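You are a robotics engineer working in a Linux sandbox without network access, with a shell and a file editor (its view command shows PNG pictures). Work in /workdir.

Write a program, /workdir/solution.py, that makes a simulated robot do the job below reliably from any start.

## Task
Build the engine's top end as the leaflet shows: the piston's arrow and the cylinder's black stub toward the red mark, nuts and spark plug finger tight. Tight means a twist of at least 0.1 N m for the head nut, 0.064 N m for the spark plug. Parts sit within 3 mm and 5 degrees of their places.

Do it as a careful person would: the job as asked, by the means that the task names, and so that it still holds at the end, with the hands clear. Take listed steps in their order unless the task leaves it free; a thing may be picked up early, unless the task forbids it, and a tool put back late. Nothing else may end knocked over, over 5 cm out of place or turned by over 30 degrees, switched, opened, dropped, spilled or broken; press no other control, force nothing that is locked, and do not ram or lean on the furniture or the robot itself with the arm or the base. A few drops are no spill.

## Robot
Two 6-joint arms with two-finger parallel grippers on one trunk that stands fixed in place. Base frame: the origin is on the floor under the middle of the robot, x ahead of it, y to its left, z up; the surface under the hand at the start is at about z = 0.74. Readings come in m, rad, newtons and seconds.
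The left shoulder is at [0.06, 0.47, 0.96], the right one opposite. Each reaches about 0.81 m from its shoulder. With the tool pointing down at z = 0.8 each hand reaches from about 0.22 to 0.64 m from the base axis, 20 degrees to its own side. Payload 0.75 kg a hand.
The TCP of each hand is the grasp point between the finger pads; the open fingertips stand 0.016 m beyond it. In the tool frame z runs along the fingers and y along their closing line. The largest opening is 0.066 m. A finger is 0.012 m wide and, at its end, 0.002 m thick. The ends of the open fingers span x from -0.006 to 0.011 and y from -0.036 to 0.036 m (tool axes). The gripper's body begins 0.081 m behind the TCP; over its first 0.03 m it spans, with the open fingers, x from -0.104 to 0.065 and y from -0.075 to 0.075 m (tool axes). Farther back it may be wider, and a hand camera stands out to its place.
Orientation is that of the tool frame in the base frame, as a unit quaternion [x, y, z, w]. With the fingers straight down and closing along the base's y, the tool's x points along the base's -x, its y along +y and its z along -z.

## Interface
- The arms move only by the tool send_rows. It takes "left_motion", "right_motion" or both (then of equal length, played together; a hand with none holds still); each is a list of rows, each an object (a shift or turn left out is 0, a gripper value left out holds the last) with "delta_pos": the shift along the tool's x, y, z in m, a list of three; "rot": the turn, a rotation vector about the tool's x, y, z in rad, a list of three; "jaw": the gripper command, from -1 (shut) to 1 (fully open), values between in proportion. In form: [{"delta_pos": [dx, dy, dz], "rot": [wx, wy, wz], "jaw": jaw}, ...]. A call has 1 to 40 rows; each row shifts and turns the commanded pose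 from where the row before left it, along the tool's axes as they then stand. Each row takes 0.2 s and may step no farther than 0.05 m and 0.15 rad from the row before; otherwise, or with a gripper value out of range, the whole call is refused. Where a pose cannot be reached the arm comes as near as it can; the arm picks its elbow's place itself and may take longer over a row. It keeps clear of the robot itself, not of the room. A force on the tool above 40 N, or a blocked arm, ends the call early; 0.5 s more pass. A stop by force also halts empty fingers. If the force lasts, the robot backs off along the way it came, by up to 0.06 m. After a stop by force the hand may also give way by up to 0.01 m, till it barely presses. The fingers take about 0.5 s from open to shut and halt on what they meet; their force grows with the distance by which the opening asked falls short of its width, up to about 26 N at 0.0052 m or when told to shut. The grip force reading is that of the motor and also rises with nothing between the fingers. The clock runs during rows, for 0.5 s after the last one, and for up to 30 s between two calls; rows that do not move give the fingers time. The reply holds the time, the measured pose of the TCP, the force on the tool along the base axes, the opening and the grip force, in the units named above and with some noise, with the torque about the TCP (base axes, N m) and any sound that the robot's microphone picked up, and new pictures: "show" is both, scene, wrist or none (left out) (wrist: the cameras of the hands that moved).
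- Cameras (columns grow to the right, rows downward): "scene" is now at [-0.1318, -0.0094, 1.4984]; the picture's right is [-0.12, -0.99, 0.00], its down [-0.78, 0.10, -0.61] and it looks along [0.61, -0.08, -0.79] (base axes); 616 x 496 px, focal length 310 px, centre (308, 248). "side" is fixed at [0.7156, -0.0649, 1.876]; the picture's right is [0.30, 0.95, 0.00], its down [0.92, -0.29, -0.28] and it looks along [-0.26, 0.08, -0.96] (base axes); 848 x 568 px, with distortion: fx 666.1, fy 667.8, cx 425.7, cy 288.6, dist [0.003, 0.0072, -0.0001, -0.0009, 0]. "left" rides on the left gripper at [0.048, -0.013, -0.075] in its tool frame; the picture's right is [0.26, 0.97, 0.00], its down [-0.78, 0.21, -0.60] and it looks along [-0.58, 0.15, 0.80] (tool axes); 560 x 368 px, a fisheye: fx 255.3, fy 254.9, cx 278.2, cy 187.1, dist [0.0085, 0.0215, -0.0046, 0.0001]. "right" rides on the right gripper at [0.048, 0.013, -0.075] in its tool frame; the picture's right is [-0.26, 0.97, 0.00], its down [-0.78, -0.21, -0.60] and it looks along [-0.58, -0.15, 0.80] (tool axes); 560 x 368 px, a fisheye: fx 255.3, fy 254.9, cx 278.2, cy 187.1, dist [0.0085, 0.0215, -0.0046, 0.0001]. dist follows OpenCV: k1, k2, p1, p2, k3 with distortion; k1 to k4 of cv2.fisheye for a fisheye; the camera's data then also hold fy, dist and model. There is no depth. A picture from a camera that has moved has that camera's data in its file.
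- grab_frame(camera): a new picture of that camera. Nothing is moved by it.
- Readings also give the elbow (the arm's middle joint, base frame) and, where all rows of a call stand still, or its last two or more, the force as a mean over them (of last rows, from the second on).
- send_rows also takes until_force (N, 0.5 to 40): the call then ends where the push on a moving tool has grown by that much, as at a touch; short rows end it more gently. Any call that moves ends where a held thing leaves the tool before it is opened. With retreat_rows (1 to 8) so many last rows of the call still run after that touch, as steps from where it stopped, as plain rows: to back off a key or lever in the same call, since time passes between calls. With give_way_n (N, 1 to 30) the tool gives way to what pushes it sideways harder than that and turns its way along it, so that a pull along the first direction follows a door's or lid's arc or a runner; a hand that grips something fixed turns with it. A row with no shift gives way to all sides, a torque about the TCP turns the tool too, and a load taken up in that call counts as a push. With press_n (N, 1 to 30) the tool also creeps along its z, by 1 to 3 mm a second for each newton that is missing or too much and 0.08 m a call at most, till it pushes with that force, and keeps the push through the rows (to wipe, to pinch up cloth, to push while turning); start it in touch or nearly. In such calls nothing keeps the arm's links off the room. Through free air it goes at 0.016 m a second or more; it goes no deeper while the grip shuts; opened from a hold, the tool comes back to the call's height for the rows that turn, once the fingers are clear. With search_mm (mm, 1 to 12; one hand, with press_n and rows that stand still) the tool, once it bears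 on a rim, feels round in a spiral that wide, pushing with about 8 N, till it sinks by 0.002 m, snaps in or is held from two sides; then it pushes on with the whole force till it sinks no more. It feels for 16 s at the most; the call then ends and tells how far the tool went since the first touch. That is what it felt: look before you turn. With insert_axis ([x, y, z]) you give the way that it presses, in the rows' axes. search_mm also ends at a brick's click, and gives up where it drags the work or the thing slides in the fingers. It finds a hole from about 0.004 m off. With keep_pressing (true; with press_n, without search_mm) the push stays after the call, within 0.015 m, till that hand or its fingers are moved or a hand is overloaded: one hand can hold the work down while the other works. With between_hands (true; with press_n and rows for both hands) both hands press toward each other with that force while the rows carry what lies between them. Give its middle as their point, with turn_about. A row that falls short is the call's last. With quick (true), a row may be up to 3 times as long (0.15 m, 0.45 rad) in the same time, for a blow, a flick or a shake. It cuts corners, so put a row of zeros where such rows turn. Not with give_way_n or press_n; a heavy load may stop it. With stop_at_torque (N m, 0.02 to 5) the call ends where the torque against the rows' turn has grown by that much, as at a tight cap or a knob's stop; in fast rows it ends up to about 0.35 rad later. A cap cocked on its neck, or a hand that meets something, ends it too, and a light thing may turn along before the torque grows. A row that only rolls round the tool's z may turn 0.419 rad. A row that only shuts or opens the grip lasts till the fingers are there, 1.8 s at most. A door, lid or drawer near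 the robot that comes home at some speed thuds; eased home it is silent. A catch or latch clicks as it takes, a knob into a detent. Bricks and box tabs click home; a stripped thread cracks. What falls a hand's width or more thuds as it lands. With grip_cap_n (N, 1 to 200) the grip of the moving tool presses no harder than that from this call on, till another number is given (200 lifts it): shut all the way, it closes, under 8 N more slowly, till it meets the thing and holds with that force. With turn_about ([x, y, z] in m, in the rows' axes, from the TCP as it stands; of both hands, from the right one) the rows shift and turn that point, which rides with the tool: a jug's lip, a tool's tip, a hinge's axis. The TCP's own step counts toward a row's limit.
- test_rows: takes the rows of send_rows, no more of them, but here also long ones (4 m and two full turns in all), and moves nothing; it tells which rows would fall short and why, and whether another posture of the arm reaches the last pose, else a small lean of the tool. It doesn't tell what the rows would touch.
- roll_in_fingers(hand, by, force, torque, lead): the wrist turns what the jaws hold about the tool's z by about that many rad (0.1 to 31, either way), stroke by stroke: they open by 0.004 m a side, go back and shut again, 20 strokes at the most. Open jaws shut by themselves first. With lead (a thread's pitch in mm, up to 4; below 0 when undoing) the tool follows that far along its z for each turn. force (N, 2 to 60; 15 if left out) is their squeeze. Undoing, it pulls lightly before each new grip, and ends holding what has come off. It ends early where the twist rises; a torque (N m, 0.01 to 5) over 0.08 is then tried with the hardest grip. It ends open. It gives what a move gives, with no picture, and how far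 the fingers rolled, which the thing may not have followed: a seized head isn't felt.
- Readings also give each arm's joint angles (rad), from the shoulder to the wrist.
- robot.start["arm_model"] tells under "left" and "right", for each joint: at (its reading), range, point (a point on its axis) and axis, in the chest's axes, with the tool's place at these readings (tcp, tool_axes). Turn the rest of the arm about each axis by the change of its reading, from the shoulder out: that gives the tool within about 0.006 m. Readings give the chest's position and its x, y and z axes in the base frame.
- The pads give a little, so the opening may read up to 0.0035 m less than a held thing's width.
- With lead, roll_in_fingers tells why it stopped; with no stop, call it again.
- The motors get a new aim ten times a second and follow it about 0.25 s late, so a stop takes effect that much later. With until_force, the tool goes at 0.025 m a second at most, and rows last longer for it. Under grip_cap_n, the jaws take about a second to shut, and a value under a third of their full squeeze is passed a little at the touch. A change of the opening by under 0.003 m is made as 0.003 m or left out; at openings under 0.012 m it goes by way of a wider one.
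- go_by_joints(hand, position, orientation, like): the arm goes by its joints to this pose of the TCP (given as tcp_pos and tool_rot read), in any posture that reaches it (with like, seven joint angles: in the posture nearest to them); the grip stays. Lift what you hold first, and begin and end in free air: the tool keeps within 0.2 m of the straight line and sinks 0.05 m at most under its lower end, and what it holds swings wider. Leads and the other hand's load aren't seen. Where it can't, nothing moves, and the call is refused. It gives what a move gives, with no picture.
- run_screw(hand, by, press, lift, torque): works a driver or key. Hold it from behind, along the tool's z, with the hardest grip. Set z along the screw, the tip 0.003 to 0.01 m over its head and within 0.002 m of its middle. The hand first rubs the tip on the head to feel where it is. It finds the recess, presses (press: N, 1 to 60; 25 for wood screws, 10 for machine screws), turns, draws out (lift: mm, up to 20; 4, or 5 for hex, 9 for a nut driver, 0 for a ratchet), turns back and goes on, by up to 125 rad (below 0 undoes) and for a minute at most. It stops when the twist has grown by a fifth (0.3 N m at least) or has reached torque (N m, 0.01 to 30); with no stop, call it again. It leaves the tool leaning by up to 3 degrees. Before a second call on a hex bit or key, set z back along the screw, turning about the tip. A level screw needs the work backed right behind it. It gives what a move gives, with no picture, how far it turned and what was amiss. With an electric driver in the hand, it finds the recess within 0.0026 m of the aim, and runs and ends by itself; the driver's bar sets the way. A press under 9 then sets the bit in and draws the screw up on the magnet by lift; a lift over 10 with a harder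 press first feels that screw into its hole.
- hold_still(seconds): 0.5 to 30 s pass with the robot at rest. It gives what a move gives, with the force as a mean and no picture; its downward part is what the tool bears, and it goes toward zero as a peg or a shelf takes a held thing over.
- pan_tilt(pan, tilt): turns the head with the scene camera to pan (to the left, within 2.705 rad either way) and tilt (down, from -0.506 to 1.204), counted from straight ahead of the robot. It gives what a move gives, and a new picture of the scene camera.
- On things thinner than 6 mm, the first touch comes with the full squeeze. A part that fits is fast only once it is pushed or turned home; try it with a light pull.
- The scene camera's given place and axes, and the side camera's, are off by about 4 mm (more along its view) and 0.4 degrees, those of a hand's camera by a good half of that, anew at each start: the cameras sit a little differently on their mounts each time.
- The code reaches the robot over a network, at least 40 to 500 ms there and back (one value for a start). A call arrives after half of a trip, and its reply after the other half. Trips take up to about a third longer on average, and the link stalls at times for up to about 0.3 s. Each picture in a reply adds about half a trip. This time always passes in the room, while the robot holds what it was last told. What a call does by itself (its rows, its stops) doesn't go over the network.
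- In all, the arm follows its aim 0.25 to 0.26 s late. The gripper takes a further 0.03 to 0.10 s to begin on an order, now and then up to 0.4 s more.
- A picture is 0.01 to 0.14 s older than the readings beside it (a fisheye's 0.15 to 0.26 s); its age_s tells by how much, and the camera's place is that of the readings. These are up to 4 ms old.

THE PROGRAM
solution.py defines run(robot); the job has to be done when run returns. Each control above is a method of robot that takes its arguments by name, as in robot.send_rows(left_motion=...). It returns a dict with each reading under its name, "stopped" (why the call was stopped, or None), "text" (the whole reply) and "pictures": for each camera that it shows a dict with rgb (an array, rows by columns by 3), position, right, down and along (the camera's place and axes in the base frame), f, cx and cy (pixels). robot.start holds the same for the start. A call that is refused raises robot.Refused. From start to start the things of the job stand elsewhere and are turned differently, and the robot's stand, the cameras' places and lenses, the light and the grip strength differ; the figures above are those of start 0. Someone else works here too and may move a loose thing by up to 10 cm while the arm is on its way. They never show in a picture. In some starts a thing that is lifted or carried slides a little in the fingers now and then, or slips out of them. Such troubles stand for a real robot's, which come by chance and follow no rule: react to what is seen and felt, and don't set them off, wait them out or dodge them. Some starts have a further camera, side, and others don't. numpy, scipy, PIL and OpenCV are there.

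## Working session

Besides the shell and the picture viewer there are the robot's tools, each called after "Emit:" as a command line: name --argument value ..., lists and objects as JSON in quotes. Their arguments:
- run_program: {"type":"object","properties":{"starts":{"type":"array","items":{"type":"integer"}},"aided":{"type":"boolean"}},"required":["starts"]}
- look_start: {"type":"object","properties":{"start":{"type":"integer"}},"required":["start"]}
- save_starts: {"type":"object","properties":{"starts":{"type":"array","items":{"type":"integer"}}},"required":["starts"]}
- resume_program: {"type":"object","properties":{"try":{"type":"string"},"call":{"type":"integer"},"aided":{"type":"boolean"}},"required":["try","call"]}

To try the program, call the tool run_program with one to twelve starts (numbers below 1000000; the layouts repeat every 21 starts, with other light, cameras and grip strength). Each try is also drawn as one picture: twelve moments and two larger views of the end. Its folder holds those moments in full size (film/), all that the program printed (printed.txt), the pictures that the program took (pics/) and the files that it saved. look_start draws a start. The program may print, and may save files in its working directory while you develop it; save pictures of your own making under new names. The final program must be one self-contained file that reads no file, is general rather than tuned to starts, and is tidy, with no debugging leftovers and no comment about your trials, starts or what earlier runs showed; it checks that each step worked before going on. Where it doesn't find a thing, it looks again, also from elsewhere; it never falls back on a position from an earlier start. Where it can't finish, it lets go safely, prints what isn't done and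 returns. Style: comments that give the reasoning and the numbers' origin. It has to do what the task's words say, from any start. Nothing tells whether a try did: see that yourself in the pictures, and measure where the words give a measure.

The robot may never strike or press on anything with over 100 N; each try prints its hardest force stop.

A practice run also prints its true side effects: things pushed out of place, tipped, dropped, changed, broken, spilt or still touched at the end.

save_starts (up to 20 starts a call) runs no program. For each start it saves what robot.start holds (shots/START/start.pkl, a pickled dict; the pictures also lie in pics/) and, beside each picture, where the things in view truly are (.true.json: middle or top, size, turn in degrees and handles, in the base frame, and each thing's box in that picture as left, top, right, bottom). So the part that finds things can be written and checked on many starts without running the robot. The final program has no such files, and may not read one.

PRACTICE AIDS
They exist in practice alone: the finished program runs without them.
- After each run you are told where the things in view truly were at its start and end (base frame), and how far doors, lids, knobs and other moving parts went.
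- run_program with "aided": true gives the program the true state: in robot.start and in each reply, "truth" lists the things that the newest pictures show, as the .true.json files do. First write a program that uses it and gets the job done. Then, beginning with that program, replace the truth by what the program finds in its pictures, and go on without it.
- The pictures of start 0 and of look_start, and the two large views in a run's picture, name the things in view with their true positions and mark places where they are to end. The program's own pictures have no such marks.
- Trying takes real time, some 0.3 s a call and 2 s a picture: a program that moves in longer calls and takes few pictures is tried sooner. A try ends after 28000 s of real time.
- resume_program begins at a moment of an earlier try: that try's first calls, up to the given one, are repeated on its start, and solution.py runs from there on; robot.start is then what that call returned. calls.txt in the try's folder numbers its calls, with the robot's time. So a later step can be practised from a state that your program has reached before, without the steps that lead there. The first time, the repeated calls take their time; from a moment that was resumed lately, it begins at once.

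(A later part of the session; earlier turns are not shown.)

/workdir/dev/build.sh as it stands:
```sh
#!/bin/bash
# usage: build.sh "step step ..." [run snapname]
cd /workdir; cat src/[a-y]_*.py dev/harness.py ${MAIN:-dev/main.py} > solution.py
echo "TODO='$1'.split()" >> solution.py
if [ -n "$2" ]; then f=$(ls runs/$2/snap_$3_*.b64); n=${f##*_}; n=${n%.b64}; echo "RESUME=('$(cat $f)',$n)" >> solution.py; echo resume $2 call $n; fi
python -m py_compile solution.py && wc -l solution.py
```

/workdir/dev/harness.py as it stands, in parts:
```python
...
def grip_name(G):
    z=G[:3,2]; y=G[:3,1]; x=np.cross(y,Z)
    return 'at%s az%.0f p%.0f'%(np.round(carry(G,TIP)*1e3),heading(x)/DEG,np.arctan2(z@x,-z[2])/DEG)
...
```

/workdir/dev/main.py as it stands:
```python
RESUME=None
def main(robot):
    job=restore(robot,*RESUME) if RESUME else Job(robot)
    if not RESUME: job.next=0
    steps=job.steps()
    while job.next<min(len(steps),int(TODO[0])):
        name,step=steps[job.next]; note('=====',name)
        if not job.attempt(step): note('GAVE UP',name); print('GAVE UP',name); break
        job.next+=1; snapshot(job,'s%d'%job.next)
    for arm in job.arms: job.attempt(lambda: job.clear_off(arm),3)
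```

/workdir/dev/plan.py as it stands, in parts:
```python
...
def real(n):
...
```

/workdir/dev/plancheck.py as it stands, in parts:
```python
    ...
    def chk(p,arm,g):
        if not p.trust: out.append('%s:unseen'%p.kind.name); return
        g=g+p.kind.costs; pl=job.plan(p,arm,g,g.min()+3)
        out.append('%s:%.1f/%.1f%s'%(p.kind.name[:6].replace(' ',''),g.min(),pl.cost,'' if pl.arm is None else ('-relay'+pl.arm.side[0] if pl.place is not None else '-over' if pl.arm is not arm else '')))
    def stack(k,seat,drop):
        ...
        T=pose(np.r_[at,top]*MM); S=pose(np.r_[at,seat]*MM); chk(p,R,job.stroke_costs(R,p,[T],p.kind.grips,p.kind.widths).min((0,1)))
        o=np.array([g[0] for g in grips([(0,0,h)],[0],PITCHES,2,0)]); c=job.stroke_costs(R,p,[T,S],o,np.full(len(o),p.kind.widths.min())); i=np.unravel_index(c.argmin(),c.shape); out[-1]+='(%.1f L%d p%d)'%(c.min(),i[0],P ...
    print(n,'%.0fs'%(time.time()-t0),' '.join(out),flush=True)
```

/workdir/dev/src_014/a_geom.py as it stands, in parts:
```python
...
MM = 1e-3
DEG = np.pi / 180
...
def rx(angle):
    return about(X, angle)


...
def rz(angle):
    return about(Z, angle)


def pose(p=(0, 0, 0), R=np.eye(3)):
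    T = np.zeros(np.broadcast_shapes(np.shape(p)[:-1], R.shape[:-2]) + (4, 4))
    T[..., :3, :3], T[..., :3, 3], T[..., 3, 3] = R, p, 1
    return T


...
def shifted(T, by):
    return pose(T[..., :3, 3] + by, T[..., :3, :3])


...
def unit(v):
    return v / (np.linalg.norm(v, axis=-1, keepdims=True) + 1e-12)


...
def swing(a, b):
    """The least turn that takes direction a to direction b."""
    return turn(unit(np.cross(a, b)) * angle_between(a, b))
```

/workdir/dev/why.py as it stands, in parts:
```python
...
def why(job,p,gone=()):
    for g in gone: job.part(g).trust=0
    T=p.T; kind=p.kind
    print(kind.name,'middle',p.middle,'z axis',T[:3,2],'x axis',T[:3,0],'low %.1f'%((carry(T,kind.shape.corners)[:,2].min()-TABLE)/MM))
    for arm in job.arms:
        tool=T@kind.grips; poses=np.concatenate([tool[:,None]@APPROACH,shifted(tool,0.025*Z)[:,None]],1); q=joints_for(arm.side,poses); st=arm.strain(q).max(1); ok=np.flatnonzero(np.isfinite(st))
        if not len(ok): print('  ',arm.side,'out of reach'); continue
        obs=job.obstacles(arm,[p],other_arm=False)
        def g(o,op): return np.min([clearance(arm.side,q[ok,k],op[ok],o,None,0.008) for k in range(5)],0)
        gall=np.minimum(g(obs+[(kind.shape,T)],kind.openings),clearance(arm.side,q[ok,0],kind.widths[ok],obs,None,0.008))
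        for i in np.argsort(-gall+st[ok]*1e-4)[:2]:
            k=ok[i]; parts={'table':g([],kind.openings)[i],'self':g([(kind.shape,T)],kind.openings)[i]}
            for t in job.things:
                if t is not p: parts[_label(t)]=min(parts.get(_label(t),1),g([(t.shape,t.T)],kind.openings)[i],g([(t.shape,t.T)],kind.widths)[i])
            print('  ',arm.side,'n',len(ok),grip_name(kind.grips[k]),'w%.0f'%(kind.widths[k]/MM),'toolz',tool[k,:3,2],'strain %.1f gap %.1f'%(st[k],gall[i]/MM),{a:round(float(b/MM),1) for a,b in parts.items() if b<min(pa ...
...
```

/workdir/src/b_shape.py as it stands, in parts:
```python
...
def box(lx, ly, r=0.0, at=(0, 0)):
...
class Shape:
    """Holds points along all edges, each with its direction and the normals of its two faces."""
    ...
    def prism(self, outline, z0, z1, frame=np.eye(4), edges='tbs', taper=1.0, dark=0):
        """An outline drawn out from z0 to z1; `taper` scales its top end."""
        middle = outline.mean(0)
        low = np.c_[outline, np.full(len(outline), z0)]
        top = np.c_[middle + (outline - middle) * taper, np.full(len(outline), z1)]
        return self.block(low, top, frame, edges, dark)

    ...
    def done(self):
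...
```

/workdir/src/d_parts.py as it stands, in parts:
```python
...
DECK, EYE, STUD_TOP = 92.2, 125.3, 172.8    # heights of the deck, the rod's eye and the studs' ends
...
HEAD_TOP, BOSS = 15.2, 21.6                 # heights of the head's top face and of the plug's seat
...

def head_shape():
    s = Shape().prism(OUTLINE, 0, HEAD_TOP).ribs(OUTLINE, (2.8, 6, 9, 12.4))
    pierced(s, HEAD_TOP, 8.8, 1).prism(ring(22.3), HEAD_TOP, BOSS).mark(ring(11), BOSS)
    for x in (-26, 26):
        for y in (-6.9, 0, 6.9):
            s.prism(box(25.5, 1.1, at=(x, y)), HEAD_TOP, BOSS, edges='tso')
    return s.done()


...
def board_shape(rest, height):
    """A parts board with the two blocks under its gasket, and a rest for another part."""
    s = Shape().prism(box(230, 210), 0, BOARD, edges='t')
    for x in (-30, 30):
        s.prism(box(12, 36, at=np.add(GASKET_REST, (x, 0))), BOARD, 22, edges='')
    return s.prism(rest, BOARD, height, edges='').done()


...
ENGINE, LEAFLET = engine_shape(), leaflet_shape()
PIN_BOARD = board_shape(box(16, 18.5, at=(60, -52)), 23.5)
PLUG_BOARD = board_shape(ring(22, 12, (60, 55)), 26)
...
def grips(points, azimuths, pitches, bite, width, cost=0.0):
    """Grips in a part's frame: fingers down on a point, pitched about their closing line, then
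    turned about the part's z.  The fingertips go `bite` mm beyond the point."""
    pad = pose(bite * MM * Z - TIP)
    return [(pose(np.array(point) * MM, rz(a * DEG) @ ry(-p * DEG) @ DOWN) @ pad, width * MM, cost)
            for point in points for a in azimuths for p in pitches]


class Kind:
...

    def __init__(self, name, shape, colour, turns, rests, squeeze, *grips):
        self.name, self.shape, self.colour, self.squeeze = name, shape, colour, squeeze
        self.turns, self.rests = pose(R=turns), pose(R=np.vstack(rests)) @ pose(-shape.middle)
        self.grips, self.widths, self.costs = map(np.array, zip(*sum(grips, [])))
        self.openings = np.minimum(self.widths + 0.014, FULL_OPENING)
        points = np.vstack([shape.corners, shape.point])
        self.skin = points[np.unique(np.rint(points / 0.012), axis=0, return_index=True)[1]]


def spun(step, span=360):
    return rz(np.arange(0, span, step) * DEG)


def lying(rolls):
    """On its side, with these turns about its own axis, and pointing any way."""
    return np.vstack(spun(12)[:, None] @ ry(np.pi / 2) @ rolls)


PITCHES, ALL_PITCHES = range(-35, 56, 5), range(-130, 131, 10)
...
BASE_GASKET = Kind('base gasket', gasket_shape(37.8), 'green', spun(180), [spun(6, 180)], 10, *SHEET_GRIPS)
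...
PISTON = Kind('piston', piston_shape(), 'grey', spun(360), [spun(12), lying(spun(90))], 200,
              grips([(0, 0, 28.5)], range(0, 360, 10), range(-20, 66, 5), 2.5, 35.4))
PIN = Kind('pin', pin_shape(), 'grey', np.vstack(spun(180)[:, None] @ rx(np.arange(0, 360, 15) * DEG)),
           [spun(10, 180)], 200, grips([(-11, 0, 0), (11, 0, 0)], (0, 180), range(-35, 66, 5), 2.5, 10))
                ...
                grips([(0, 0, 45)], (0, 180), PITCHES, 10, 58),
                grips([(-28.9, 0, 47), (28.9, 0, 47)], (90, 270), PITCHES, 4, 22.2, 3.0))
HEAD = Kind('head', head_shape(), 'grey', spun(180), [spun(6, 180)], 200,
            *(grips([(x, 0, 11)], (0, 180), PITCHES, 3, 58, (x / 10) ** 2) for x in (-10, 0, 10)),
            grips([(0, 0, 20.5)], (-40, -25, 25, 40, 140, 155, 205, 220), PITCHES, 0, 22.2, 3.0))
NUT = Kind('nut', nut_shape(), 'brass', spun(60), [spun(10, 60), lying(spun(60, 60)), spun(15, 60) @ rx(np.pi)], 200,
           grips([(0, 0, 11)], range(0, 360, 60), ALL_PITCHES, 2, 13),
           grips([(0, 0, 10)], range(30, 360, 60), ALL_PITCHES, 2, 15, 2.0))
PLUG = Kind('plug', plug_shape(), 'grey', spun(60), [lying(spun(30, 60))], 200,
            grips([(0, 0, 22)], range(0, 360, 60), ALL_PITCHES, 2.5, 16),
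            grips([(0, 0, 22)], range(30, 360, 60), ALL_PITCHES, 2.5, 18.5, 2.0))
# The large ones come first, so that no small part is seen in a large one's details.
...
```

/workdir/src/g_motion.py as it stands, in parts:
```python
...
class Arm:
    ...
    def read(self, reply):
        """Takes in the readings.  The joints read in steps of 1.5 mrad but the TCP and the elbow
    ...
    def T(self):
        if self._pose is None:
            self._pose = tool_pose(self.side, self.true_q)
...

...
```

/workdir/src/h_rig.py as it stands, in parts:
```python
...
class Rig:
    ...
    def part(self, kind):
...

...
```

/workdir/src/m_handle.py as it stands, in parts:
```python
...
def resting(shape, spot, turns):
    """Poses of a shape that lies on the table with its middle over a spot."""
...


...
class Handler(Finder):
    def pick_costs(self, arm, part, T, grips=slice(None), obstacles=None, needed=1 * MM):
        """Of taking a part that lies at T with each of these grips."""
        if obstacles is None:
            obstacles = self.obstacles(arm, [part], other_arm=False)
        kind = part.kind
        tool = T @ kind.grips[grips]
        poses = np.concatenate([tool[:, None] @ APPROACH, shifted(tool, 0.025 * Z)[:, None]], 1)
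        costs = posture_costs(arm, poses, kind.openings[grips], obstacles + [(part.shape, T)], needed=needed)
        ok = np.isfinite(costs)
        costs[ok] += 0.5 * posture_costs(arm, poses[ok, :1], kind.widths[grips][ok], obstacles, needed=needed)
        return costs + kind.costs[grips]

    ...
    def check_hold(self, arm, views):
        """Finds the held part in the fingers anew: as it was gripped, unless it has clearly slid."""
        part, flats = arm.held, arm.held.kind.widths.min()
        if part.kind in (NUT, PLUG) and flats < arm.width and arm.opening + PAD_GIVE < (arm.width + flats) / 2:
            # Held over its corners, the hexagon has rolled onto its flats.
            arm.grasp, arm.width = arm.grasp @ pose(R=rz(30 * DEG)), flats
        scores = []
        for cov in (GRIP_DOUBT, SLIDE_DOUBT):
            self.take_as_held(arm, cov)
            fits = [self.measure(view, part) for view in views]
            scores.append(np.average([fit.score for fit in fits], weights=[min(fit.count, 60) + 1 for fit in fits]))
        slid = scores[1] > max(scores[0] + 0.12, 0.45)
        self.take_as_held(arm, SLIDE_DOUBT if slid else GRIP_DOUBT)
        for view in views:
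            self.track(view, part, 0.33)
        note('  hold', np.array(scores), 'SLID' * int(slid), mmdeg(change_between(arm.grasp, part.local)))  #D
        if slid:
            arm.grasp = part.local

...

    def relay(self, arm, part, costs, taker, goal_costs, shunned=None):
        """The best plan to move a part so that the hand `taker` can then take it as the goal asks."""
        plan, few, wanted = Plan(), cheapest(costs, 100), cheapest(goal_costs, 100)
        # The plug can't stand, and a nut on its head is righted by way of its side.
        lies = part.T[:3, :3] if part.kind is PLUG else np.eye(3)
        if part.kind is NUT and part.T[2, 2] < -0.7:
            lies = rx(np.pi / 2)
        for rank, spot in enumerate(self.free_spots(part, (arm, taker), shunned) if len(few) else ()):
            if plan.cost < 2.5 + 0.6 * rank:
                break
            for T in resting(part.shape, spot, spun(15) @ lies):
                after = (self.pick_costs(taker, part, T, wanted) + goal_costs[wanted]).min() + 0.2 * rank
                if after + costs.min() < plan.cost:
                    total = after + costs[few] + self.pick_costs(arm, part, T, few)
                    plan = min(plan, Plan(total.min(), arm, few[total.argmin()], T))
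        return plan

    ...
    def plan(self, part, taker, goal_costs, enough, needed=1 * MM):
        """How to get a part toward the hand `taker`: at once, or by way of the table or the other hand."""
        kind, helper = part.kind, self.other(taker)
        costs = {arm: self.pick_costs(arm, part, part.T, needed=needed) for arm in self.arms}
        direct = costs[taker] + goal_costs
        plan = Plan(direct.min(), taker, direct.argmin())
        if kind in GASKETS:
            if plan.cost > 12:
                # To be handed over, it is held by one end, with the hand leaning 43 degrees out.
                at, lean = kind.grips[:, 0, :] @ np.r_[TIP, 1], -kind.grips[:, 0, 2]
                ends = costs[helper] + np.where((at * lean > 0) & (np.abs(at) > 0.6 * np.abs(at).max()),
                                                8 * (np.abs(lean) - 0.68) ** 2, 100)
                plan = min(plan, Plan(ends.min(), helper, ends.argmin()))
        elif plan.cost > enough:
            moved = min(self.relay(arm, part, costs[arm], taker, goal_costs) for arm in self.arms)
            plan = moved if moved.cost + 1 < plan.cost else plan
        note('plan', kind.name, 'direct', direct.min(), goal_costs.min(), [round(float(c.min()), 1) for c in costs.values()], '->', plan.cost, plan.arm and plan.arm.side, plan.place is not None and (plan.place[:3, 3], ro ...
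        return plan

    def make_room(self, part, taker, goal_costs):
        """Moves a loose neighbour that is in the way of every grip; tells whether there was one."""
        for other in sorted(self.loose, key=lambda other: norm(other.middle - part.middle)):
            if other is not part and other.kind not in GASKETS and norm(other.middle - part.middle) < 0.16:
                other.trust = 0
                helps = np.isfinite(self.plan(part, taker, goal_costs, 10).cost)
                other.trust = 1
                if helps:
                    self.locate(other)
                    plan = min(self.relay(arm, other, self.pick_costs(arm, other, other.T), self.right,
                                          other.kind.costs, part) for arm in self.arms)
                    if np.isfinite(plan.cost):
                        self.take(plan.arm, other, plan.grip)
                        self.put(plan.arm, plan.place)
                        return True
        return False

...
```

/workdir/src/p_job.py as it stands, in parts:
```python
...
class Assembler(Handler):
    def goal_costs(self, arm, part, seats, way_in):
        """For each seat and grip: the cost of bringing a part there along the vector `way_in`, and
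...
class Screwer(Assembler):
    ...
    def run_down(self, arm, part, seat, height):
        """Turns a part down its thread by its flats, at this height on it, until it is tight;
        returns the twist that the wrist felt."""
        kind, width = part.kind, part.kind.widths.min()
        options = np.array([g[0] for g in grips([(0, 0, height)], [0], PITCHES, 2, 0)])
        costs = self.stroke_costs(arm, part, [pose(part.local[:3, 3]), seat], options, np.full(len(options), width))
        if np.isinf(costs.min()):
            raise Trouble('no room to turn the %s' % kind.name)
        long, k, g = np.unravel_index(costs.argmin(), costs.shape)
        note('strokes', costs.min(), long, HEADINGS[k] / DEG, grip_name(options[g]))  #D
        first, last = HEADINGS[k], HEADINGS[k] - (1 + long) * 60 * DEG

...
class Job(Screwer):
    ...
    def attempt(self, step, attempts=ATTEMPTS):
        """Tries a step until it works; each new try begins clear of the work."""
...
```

```bash
cd /workdir && python - <<'EOF'
p='/workdir/src/d_parts.py'; s=open(p).read()
s=s.replace("board_shape(box(16, 18.5, at=(60, -52)), 23.5)","board_shape(box(16, 18.5, at=(60, -52)), 20.5)")
s=s.replace("""            grips([(0, 0, 22)], range(30, 360, 60), ALL_PITCHES, 2.5, 18.5, 2.0))""","""            grips([(0, 0, 35)], range(0, 360, 15), range(-110, 111, 10), 3, 12.2, 0.5))""")
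open(p,'w').write(s)
p='/workdir/src/m_handle.py'; s=open(p).read()
s=s.replace("if part.kind in (NUT, PLUG) and flats","if part.kind is NUT and flats")
open(p,'w').write(s)
p='/workdir/src/p_job.py'; s=open(p).read()
s=s.replace("kind, width = part.kind, part.kind.widths.min()","kind, width = part.kind, part.kind.widths[0]")
open(p,'w').write(s)
EOF
sed -i 's/p.kind.widths.min()/p.kind.widths[0]/' dev/plancheck.py
export OMP_NUM_THREADS=1; python dev/why.py 0:nut 9:nut 10:nut 12:nut 20:nut 17:cylinder 20:cylinder 17:head 2:head  2>&1 | cut -c1-200 | grep -v "left out of"
```

```text
L 0 nut middle [ 0.483 -0.445  0.749] z axis [-0.922 -0.365 -0.129] x axis [ 0.281 -0.404 -0.871] low 1.5
   right n 121 at[ 2. -1. 10.] az150 p-100 w15 toolz [-0.051  0.005 -0.999] strain 0.0 gap 2.4 {'table': 6.0, 'self': 2.4}
   right n 121 at[ 2. -1. 11.] az-30 p110 w15 toolz [-0.211 -0.059 -0.976] strain 0.8 gap 2.3 {'table': 5.3, 'self': 2.3}
nut middle [ 0.689 -0.304  0.748] z axis [0.9   0.405 0.16 ] x axis [ 0.159  0.037 -0.987] low -1.4
   right n 22 at[ 2.  0. 12.] az0 p110 w13 toolz [ 0.457  0.173 -0.872] strain 0.5 gap 1.8 {'table': 4.2, 'self': 1.8}
   right n 22 at[ 2. -0. 12.] az180 p-120 w13 toolz [ 0.588  0.234 -0.774] strain 0.9 gap 1.3 {'table': 3.7, 'self': 1.3, 'board': 2.8}
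L 9 nut middle [ 0.555 -0.48   0.749] z axis [0. 0. 1.] x axis [1.    0.009 0.   ] low 1.1
   right n 127 at[0. 0. 9.] az120 p0 w13 toolz [ 0.  0. -1.] strain 0.0 gap 2.5 {'table': 8.0, 'self': 2.5}
   right n 127 at[0. 0. 9.] az0 p0 w13 toolz [ 0.  0. -1.] strain 0.0 gap 2.5 {'table': 8.0, 'self': 2.5}
nut middle [ 0.504 -0.094  0.756] z axis [0. 0. 1.] x axis [ 0.997 -0.077  0.   ] low 8.1
   left n 15 at[ 1. -1.  9.] az-60 p40 w13 toolz [ 0.278 -0.58  -0.766] strain 2.6 gap -32.7 {'table': 8.0, 'self': 1.4, 'engine': -35.0}
   left n 15 at[ 1. -1.  9.] az-30 p50 w15 toolz [ 0.632 -0.433 -0.643] strain 1.5 gap -34.6 {'table': 8.0, 'self': 1.6, 'engine': -38.3}
   right n 101 at[-1.  1. 10.] az120 p50 w13 toolz [-0.331  0.691 -0.643] strain 1.2 gap 0.3 {'table': 8.0, 'self': 1.8, 'engine': 0.3}
   right n 101 at[-1.  1.  9.] az-60 p-40 w13 toolz [-0.278  0.58  -0.766] strain 1.0 gap 0.1 {'table': 8.0, 'self': 1.3, 'engine': 0.1}
nut middle [ 0.364 -0.123  0.747] z axis [0. 0. 1.] x axis [0.893 0.449 0.   ] low -0.6
   left n 25 at[ 1. -1. 10.] az-60 p50 w13 toolz [ 0.64  -0.421 -0.643] strain 0.5 gap 1.8 {'table': 5.5, 'self': 1.8}
   left n 25 at[ 0. -1.  9.] az-60 p30 w13 toolz [ 0.418 -0.275 -0.866] strain 1.6 gap 1.7 {'table': 6.4, 'self': 1.7}
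   right n 146 at[0. 0. 9.] az60 p0 w13 toolz [ 0.  0. -1.] strain 0.0 gap 2.5 {'table': 8.0, 'self': 2.5}
   right n 146 at[0. 0. 9.] az-60 p0 w13 toolz [ 0.  0. -1.] strain 0.0 gap 2.5 {'table': 8.0, 'self': 2.5, 'engine': 4.0}
nut middle [ 0.579 -0.337  0.749] z axis [0. 0. 1.] x axis [0.988 0.157 0.   ] low 0.8
   right n 114 at[0. 0. 9.] az-120 p0 w13 toolz [ 0.  0. -1.] strain 0.1 gap 2.5 {'table': 8.0, 'self': 2.5}
   right n 114 at[0. 0. 9.] az120 p0 w13 toolz [ 0.  0. -1.] strain 0.1 gap 2.5 {'table': 8.0, 'self': 2.5}
L 10 nut middle [ 0.569 -0.421  0.749] z axis [1.    0.013 0.005] x axis [ 0.005  0.008 -1.   ] low 0.4
   right n 52 at[ 2.  0. 12.] az0 p110 w13 toolz [ 0.346  0.012 -0.938] strain 0.2 gap 1.8 {'table': 5.3, 'self': 1.8}
   right n 52 at[ 2.  0. 11.] az0 p90 w13 toolz [ 0.005  0.008 -1.   ] strain 0.0 gap 1.6 {'table': 6.6, 'self': 1.6}
L 12 nut middle [ 0.522 -0.568  0.75 ] z axis [0.427 0.903 0.039] x axis [ 0.105 -0.006 -0.995] low 1.1
   right n 81 at[ 2. -0. 11.] az180 p-100 w13 toolz [ 0.177  0.151 -0.973] strain 0.0 gap 1.9 {'table': 5.6, 'self': 1.9}
   right n 81 at[ 2.  0. 12.] az0 p110 w13 toolz [ 0.244  0.303 -0.921] strain 0.0 gap 1.8 {'table': 4.9, 'self': 1.8}
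nut middle [ 0.431 -0.295  0.749] z axis [-0.962  0.234 -0.142] x axis [ 0.13  -0.068 -0.989] low 0.4
   right n 120 at[ 2. -0. 11.] az180 p-100 w13 toolz [-0.039 -0.026 -0.999] strain 0.0 gap 1.9 {'table': 5.7, 'self': 1.9}
   right n 120 at[ 2.  0. 12.] az0 p110 w13 toolz [-0.207  0.016 -0.978] strain 0.0 gap 1.8 {'table': 5.0, 'self': 1.8}
L 20 nut middle [ 0.461 -0.353  0.758] z axis [0. 0. 1.] x axis [0.82  0.573 0.   ] low 9.8
   right n 157 at[0. 0. 9.] az0 p0 w13 toolz [ 0.  0. -1.] strain 0.0 gap 2.5 {'table': 8.0, 'self': 2.5}
   right n 157 at[0. 0. 9.] az120 p0 w13 toolz [ 0.  0. -1.] strain 0.0 gap 2.5 {'table': 8.0, 'self': 2.5}
nut middle [ 0.469 -0.14   0.756] z axis [0. 0. 1.] x axis [0.776 0.631 0.   ] low 8.4
   left n 1 at[-0. -2.  9.] az90 p-70 w15 toolz [ 0.593 -0.729 -0.342] strain 2.4 gap -46.4 {'table': -46.4}
   right n 117 at[ 1. -1.  9.] az-30 p50 w15 toolz [ 0.756  0.121 -0.643] strain 0.2 gap 1.6 {'table': 8.0, 'self': 1.6, 'engine': 4.9}
   right n 117 at[ 1. -1.  9.] az-30 p60 w15 toolz [ 0.855  0.137 -0.5  ] strain 0.5 gap 1.5 {'table': 8.0, 'self': 1.5}
nut middle [ 0.387 -0.265  0.748] z axis [0. 0. 1.] x axis [0.656 0.755 0.   ] low 0.1
   right n 153 at[0. 0. 9.] az60 p0 w13 toolz [ 0.  0. -1.] strain 0.0 gap 2.5 {'table': 8.0, 'self': 2.5}
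   right n 153 at[0. 0. 9.] az-60 p0 w13 toolz [ 0.  0. -1.] strain 0.0 gap 2.5 {'table': 8.0, 'self': 2.5}
nut middle [ 0.525 -0.035  0.756] z axis [0. 0. 1.] x axis [0.884 0.467 0.   ] low 8.1
   left n 24 at[-0. -2.  9.] az-90 p50 w15 toolz [ 0.358 -0.677 -0.643] strain 1.0 gap 1.6 {'table': 8.0, 'self': 1.6, 'engine': 1.8}
   left n 24 at[-0. -2.  9.] az-90 p60 w15 toolz [ 0.405 -0.766 -0.5  ] strain 0.9 gap 1.5 {'table': 8.0, 'self': 1.5, 'engine': 2.2, 'board': 2.7}
   right n 53 at[ 2. -1.  9.] az-30 p70 w15 toolz [ 0.939 -0.035 -0.342] strain 0.8 gap -11.9 {'table': -8.9, 'engine': -11.9}
   right n 53 at[ 1. -1.  9.] az-30 p60 w15 toolz [ 0.865 -0.032 -0.5  ] strain 0.5 gap -12.8 {'table': 8.0, 'self': 1.5, 'engine': -12.8}
L 17 cylinder middle [0.694 0.205 0.768] z axis [-0.012  0.004  1.   ] x axis [ 0.012  1.    -0.004] low 0.1
   left n 16 at[29. -2. 43.] az90 p-25 w22 toolz [ 0.433 -0.008 -0.901] strain 2.6 gap -12.5 {'table': 8.0, 'self': -12.5}
   left n 16 at[29. -2. 44.] az90 p-30 w22 toolz [ 0.51  -0.009 -0.86 ] strain 1.2 gap -12.7 {'table': 8.0, 'self': -12.7}
   right out of reach
L 20 cylinder middle [0.664 0.301 0.777] z axis [0.147 0.084 0.986] x axis [-0.251 -0.96   0.119] low 2.1
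   left n 13 at[29.  1. 43.] az90 p20 w22 toolz [ 0.189 -0.17  -0.967] strain 2.1 gap -12.2 {'table': 8.0, 'self': -12.2}
   left n 13 at[-29.   1.  43.] az90 p20 w22 toolz [ 0.189 -0.17  -0.967] strain 2.3 gap -12.2 {'table': 8.0, 'self': -12.2}
   right out of reach
L 17 head middle [ 0.762 -0.254  0.757] z axis [ 0.143 -0.005  0.99 ] x axis [ 0.453  0.889 -0.061] low 0.7
   right n 1 at[ 0.  0. 20.] az-40 p55 w22 toolz [ 0.665  0.32  -0.674] strain 2.3 gap -0.9 {'table': 8.0, 'self': -0.9}
L 2 head middle [ 0.705 -0.275  0.76 ] z axis [-0.043 -0.013  0.999] x axis [-0.778  0.628 -0.025] low 7.5
   right n 22 at[ 0.  0. 21.] az25 p-25 w22 toolz [ 0.449 -0.089 -0.889] strain 2.0 gap 3.5 {'table': 8.0, 'self': 3.5}
   right n 22 at[ 0.  0. 21.] az-155 p25 w22 toolz [ 0.449 -0.089 -0.889] strain 2.6 gap 3.4 {'table': 8.0, 'self': 3.4}
```

```bash
cd /workdir && python - <<'EOF'
p='/workdir/src/d_parts.py'; s=open(p).read()
s=s.replace("""            grips([(0, 0, 20.5)], (-40, -25, 25, 40, 140, 155, 205, 220), PITCHES, 0, 22.2, 3.0))""",
"""            *(grips([(0, 0, HEAD_TOP + 1.8 + 5 * abs(np.sin(p * DEG)))], range(0, 360, 10), [p], 0, 22.2, 3.0)
              for p in range(-60, 71, 5)))""")
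s=s.replace("lying(spun(60, 60))","lying(spun(30, 60))")
s=s.replace("""    def __init__(self, name, shape, colour, turns, rests, squeeze, *grips):
        self.name, self.shape, self.colour, self.squeeze = name, shape, colour, squeeze
""","""    def __init__(self, name, shape, colour, turns, rests, squeeze, *grips, walls=None):
        self.name, self.shape, self.colour, self.squeeze = name, shape, colour, squeeze
        self.walls = walls or shape
""")
s=s.replace("""                grips([(-28.9, 0, 47), (28.9, 0, 47)], (90, 270), PITCHES, 4, 22.2, 3.0))""",
"""                grips([(-28.9, 0, 47), (28.9, 0, 47)], (90, 270), PITCHES, 4, 23, 3.0), walls=cylinder_walls())""")
s=s.replace("""def head_shape():""","""def cylinder_walls():
    \"\"\"The same with its bore, into which a finger may reach.\"\"\"
    s = Shape()
    for side in (-1, 1):
        s.prism(box(22, 58, at=(29 * side, 0)), 0, 54).prism(box(80, 14, at=(0, 22 * side)), 0, 54)
    return s.done()


def head_shape():""")
open(p,'w').write(s)
p='/workdir/src/m_handle.py'; s=open(p).read()
s=s.replace("obstacles + [(part.shape, T)], needed=needed)","obstacles + [(kind.walls, T)], needed=needed)")
s=s.replace("""        # The plug can't stand, and a nut on its head is righted by way of its side.
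        lies = part.T[:3, :3] if part.kind is PLUG else np.eye(3)
        if part.kind is NUT and part.T[2, 2] < -0.7:
            lies = rx(np.pi / 2)
""","""        # The plug can't stand.  What lies on its side may have to be turned round first, and a
        # nut on its head is righted by way of its side.
        up = part.T[:3, 2]
        lies = [] if part.kind is PLUG or up[2] < -0.7 else [np.eye(3)]
        if up[2] < 0.7:
            lies += [swing(up, unit(up * [1, 1, 0])) @ part.T[:3, :3] if up[2] > -0.7 else rx(np.pi / 2)]
""")
s=s.replace("resting(part.shape, spot, spun(15) @ lies):","resting(part.shape, spot, np.vstack([spun(15) @ R for R in lies])):")
open(p,'w').write(s)
EOF
sed -i 's/g(\[(kind.shape,T)\]/g([(kind.walls,T)]/; s/g(obs+\[(kind.shape,T)\]/g(obs+[(kind.walls,T)]/' dev/why.py
python - <<'EOF'
s=open('/workdir/dev/plancheck.py').read()
s=s.replace("pl=job.plan(p,arm,g,g.min()+3)\n","pl=job.plan(p,arm,g,g.min()+3); fb=np.isinf(pl.cost)\n        if fb: pl=job.plan(p,arm,g,g.min()+3,-2*MM); out.append('FB')\n")
open('/workdir/dev/plancheck.py','w').write(s)
EOF
export OMP_NUM_THREADS=1; (python dev/plancheck.py 0 1 2 5 6 9 7 8 > /tmp/p1.txt 2>&1 &  python dev/plancheck.py 10 12 14 16 17 20 3 18 > /tmp/p2.txt 2>&1; wait); cat /tmp/p1.txt /tmp/p2.txt | sed 's/([^)]*)//g; s/baseg[^ ]* //; s/headg[^ ]* //; s/:[0-9.]*\//:/g'; python dev/why.py 17:head 17:cylinder 20:cylinder | cut -c1-200
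```

```text
0 18s piston:5.4-relayl pin:1.2 cylind:5.2-relayl head:0.9 nut:1.1 nut:1.7 nut:7.7 nut:7.1-relayr plug:3.9
1 8s piston:2.9 pin:1.2 cylind:2.3-relayl head:1.2 nut:1.0 nut:1.2 nut:0.8 nut:2.7 plug:3.6
2 8s piston:3.5 FB pin:inf cylind:4.6-relayl head:10.5-relayr nut:2.9 nut:3.0 nut:2.4 nut:3.2 plug:5.4-relayr
5 8s piston:4.1-relayl pin:0.9 cylind:3.5-relayl head:0.8 nut:1.1 nut:1.1 nut:0.8 nut:2.4 plug:5.5-relayr
6 7s piston:4.1-relayr pin:1.1 cylind:2.6-relayl head:0.7 nut:1.1 nut:1.4 nut:0.8 nut:3.1 plug:3.5
9 8s piston:3.8-relayl pin:0.9 cylind:2.4-relayl head:0.7 nut:1.1 nut:1.1 nut:0.8 FB nut:5.8 plug:3.6
7 8s piston:4.1-relayl pin:1.1 cylind:2.7-relayl head:11.3 nut:1.2 nut:1.1 nut:0.7 nut:2.9 plug:3.0-relayr
8 15s piston:1.5-relayr pin:1.8 cylind:2.7-relayl head:7.1 nut:0.6 nut:2.6 nut:0.7 nut:0.8 plug:2.6
10 13s piston:2.9-relayr pin:1.7 cylind:2.6-relayl head:0.6 nut:0.7 nut:0.6 nut:0.8 nut:5.0-relayr plug:3.6
12 18s piston:1.8 pin:3.7 cylind:2.0-relayl head:0.6 nut:0.7 nut:5.5 nut:3.1 nut:3.4 plug:3.4
14 8s piston:2.5-relayl pin:1.1 cylind:0.9 head:0.7 nut:0.7 nut:0.8 nut:0.6 nut:3.1 plug:3.9
16 10s piston:3.7-relayr pin:5.0 cylind:1.9 head:0.5 nut:0.6 nut:0.6 nut:0.5 nut:2.9 plug:3.2
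17 8s piston:4.1-relayr pin:1.6 cylind:16.9-relayl FB head:11.3 nut:2.8 nut:2.9 nut:2.4 nut:3.4 FB plug:inf
20 13s piston:3.9-relayr pin:1.8 cylind:10.5-relayl head:0.8 nut:1.0 nut:1.0 nut:6.9 nut:8.6-relayl FB plug:4.4
3 5s piston:3.8-relayr pin:1.9 cylind:14.7-relayl head:1.3 nut:1.1 nut:1.4 nut:0.7 nut:2.8 plug:3.0
18 9s piston:3.8 pin:1.4 cylind:2.4-relayl head:7.4 nut:1.3 nut:1.1 nut:0.7 nut:2.4 plug:2.5
L 17 head middle [ 0.762 -0.254  0.757] z axis [ 0.143 -0.005  0.99 ] x axis [ 0.453  0.889 -0.061] low 0.7
   left out of reach
   right n 12 at[ 0.  0. 21.] az-30 p60 w22 toolz [ 0.649  0.472 -0.597] strain 2.2 gap 1.0 {'table': 8.0, 'self': 1.0}
   right n 12 at[ 0.  0. 22.] az-30 p65 w22 toolz [ 0.694  0.493 -0.525] strain 1.9 gap -0.1 {'table': 8.0, 'self': -0.1, 'board': 4.3, 'plug': 4.6}
L 17 cylinder middle [0.694 0.205 0.768] z axis [-0.012  0.004  1.   ] x axis [ 0.012  1.    -0.004] low 0.1
   left n 16 at[29. -2. 43.] az-90 p25 w23 toolz [ 0.433 -0.008 -0.901] strain 3.5 gap 1.5 {'table': 8.0, 'self': 1.5}
   left n 16 at[29. -2. 44.] az-90 p30 w23 toolz [ 0.51  -0.009 -0.86 ] strain 1.5 gap 0.4 {'table': 8.0, 'self': 0.4}
   right out of reach
L 20 cylinder middle [0.664 0.301 0.777] z axis [0.147 0.084 0.986] x axis [-0.251 -0.96   0.119] low 2.1
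   left n 13 at[29.  1. 43.] az90 p20 w23 toolz [ 0.189 -0.17  -0.967] strain 2.1 gap 2.4 {'table': 8.0, 'self': 2.4}
   left n 13 at[-29.   1.  43.] az90 p20 w23 toolz [ 0.189 -0.17  -0.967] strain 2.3 gap 2.4 {'table': 8.0, 'self': 2.4}
   right out of reach
```

```bash
cd /workdir && export OMP_NUM_THREADS=1; python dev/why.py 17:plug 20:plug | cut -c1-200; cat > /tmp/mr.py <<'EOF'
exec(open('/workdir/dev/plan.py').read())
job=real(2); R,L=job.right,job.left
for k in (BASE_GASKET,PISTON): job.part(k).trust=0
p=job.part(PIN); home=pose(EYE*MM*Z,rz(np.pi/2)); g=job.goal_costs(L,p,shifted(home,-0.0175*Y)@PIN.turns,0.032*Y).min(0)
job.locate=lambda p:None; job.take=lambda a,p,k:print('take',a.side,p.kind.name,grip_name(p.kind.grips[k])); job.put=lambda a,T:print('put',T[:3,3])
print(job.make_room(p,L,g))
EOF
python /tmp/mr.py
```

```text
L 17 plug middle [ 0.69  -0.262  0.759] z axis [0.575 0.818 0.009] x axis [-0.402  0.293 -0.867] low 10.5
   left out of reach
   right n 21 at[ 2. -2. 36.] az135 p-110 w12 toolz [ 0.403  0.145 -0.904] strain 1.2 gap 1.5 {'table': 8.0, 'self': 4.2, 'board': 1.5}
   right n 21 at[ 2. -2. 36.] az-45 p110 w12 toolz [ 0.403  0.145 -0.904] strain 1.5 gap 1.5 {'table': 8.0, 'self': 4.1, 'board': 1.5}
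L 20 plug middle [ 0.516 -0.458  0.748] z axis [-0.976 -0.218  0.028] x axis [ 0.081 -0.475 -0.876] low -0.4
   left out of reach
   right n 311 at[ 2. -2. 34.] az-45 p80 w12 toolz [ 0.084  0.301 -0.95 ] strain 0.0 gap 0.3 {'table': 0.8, 'board': 0.3}
   right n 311 at[ 2. -2. 34.] az135 p-80 w12 toolz [ 0.084  0.301 -0.95 ] strain 0.0 gap 0.3 {'table': 0.8, 'board': 0.3}
take left cylinder at[ 1.  0. 35.] az0 p5
put [0.319 0.056 0.74 ]
True
```

```bash
cd /workdir && python - <<'EOF'
p='/workdir/src/m_handle.py'; s=open(p).read()
s=s.replace("def relay(self, arm, part, costs, taker, goal_costs, shunned=None):","def relay(self, arm, part, costs, taker, goal_costs, needed=1 * MM, shunned=None):")
s=s.replace("total = after + costs[few] + self.pick_costs(arm, part, T, few)","total = after + costs[few] + self.pick_costs(arm, part, T, few, needed=needed)")
s=s.replace("self.relay(arm, part, costs[arm], taker, goal_costs) for","self.relay(arm, part, costs[arm], taker, goal_costs, needed) for")
s=s.replace("other.kind.costs, part) for","other.kind.costs, shunned=part) for")
open(p,'w').write(s)
p='/workdir/dev/main.py'; s=open(p).read()
s=s.replace("job.attempt(step)","job.attempt(step,4)")
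open(p,'w').write(s)
EOF
export OMP_NUM_THREADS=1; python dev/plancheck.py 17 | sed 's/([^)]*)//g'; dev/build.sh 12
```

```text
17 11s baseg:2.3/2.0-over piston:3.1/4.1-relayr pin:0.4/1.6 cylind:2.2/16.9-relayl headg:2.0/3.0 FB head:1.5/11.3 nut:2.0/2.8 nut:2.0/2.9 nut:1.5/2.4 nut:2.1/3.4 FB plug:1.9/8.4-relayr
2554 solution.py
```

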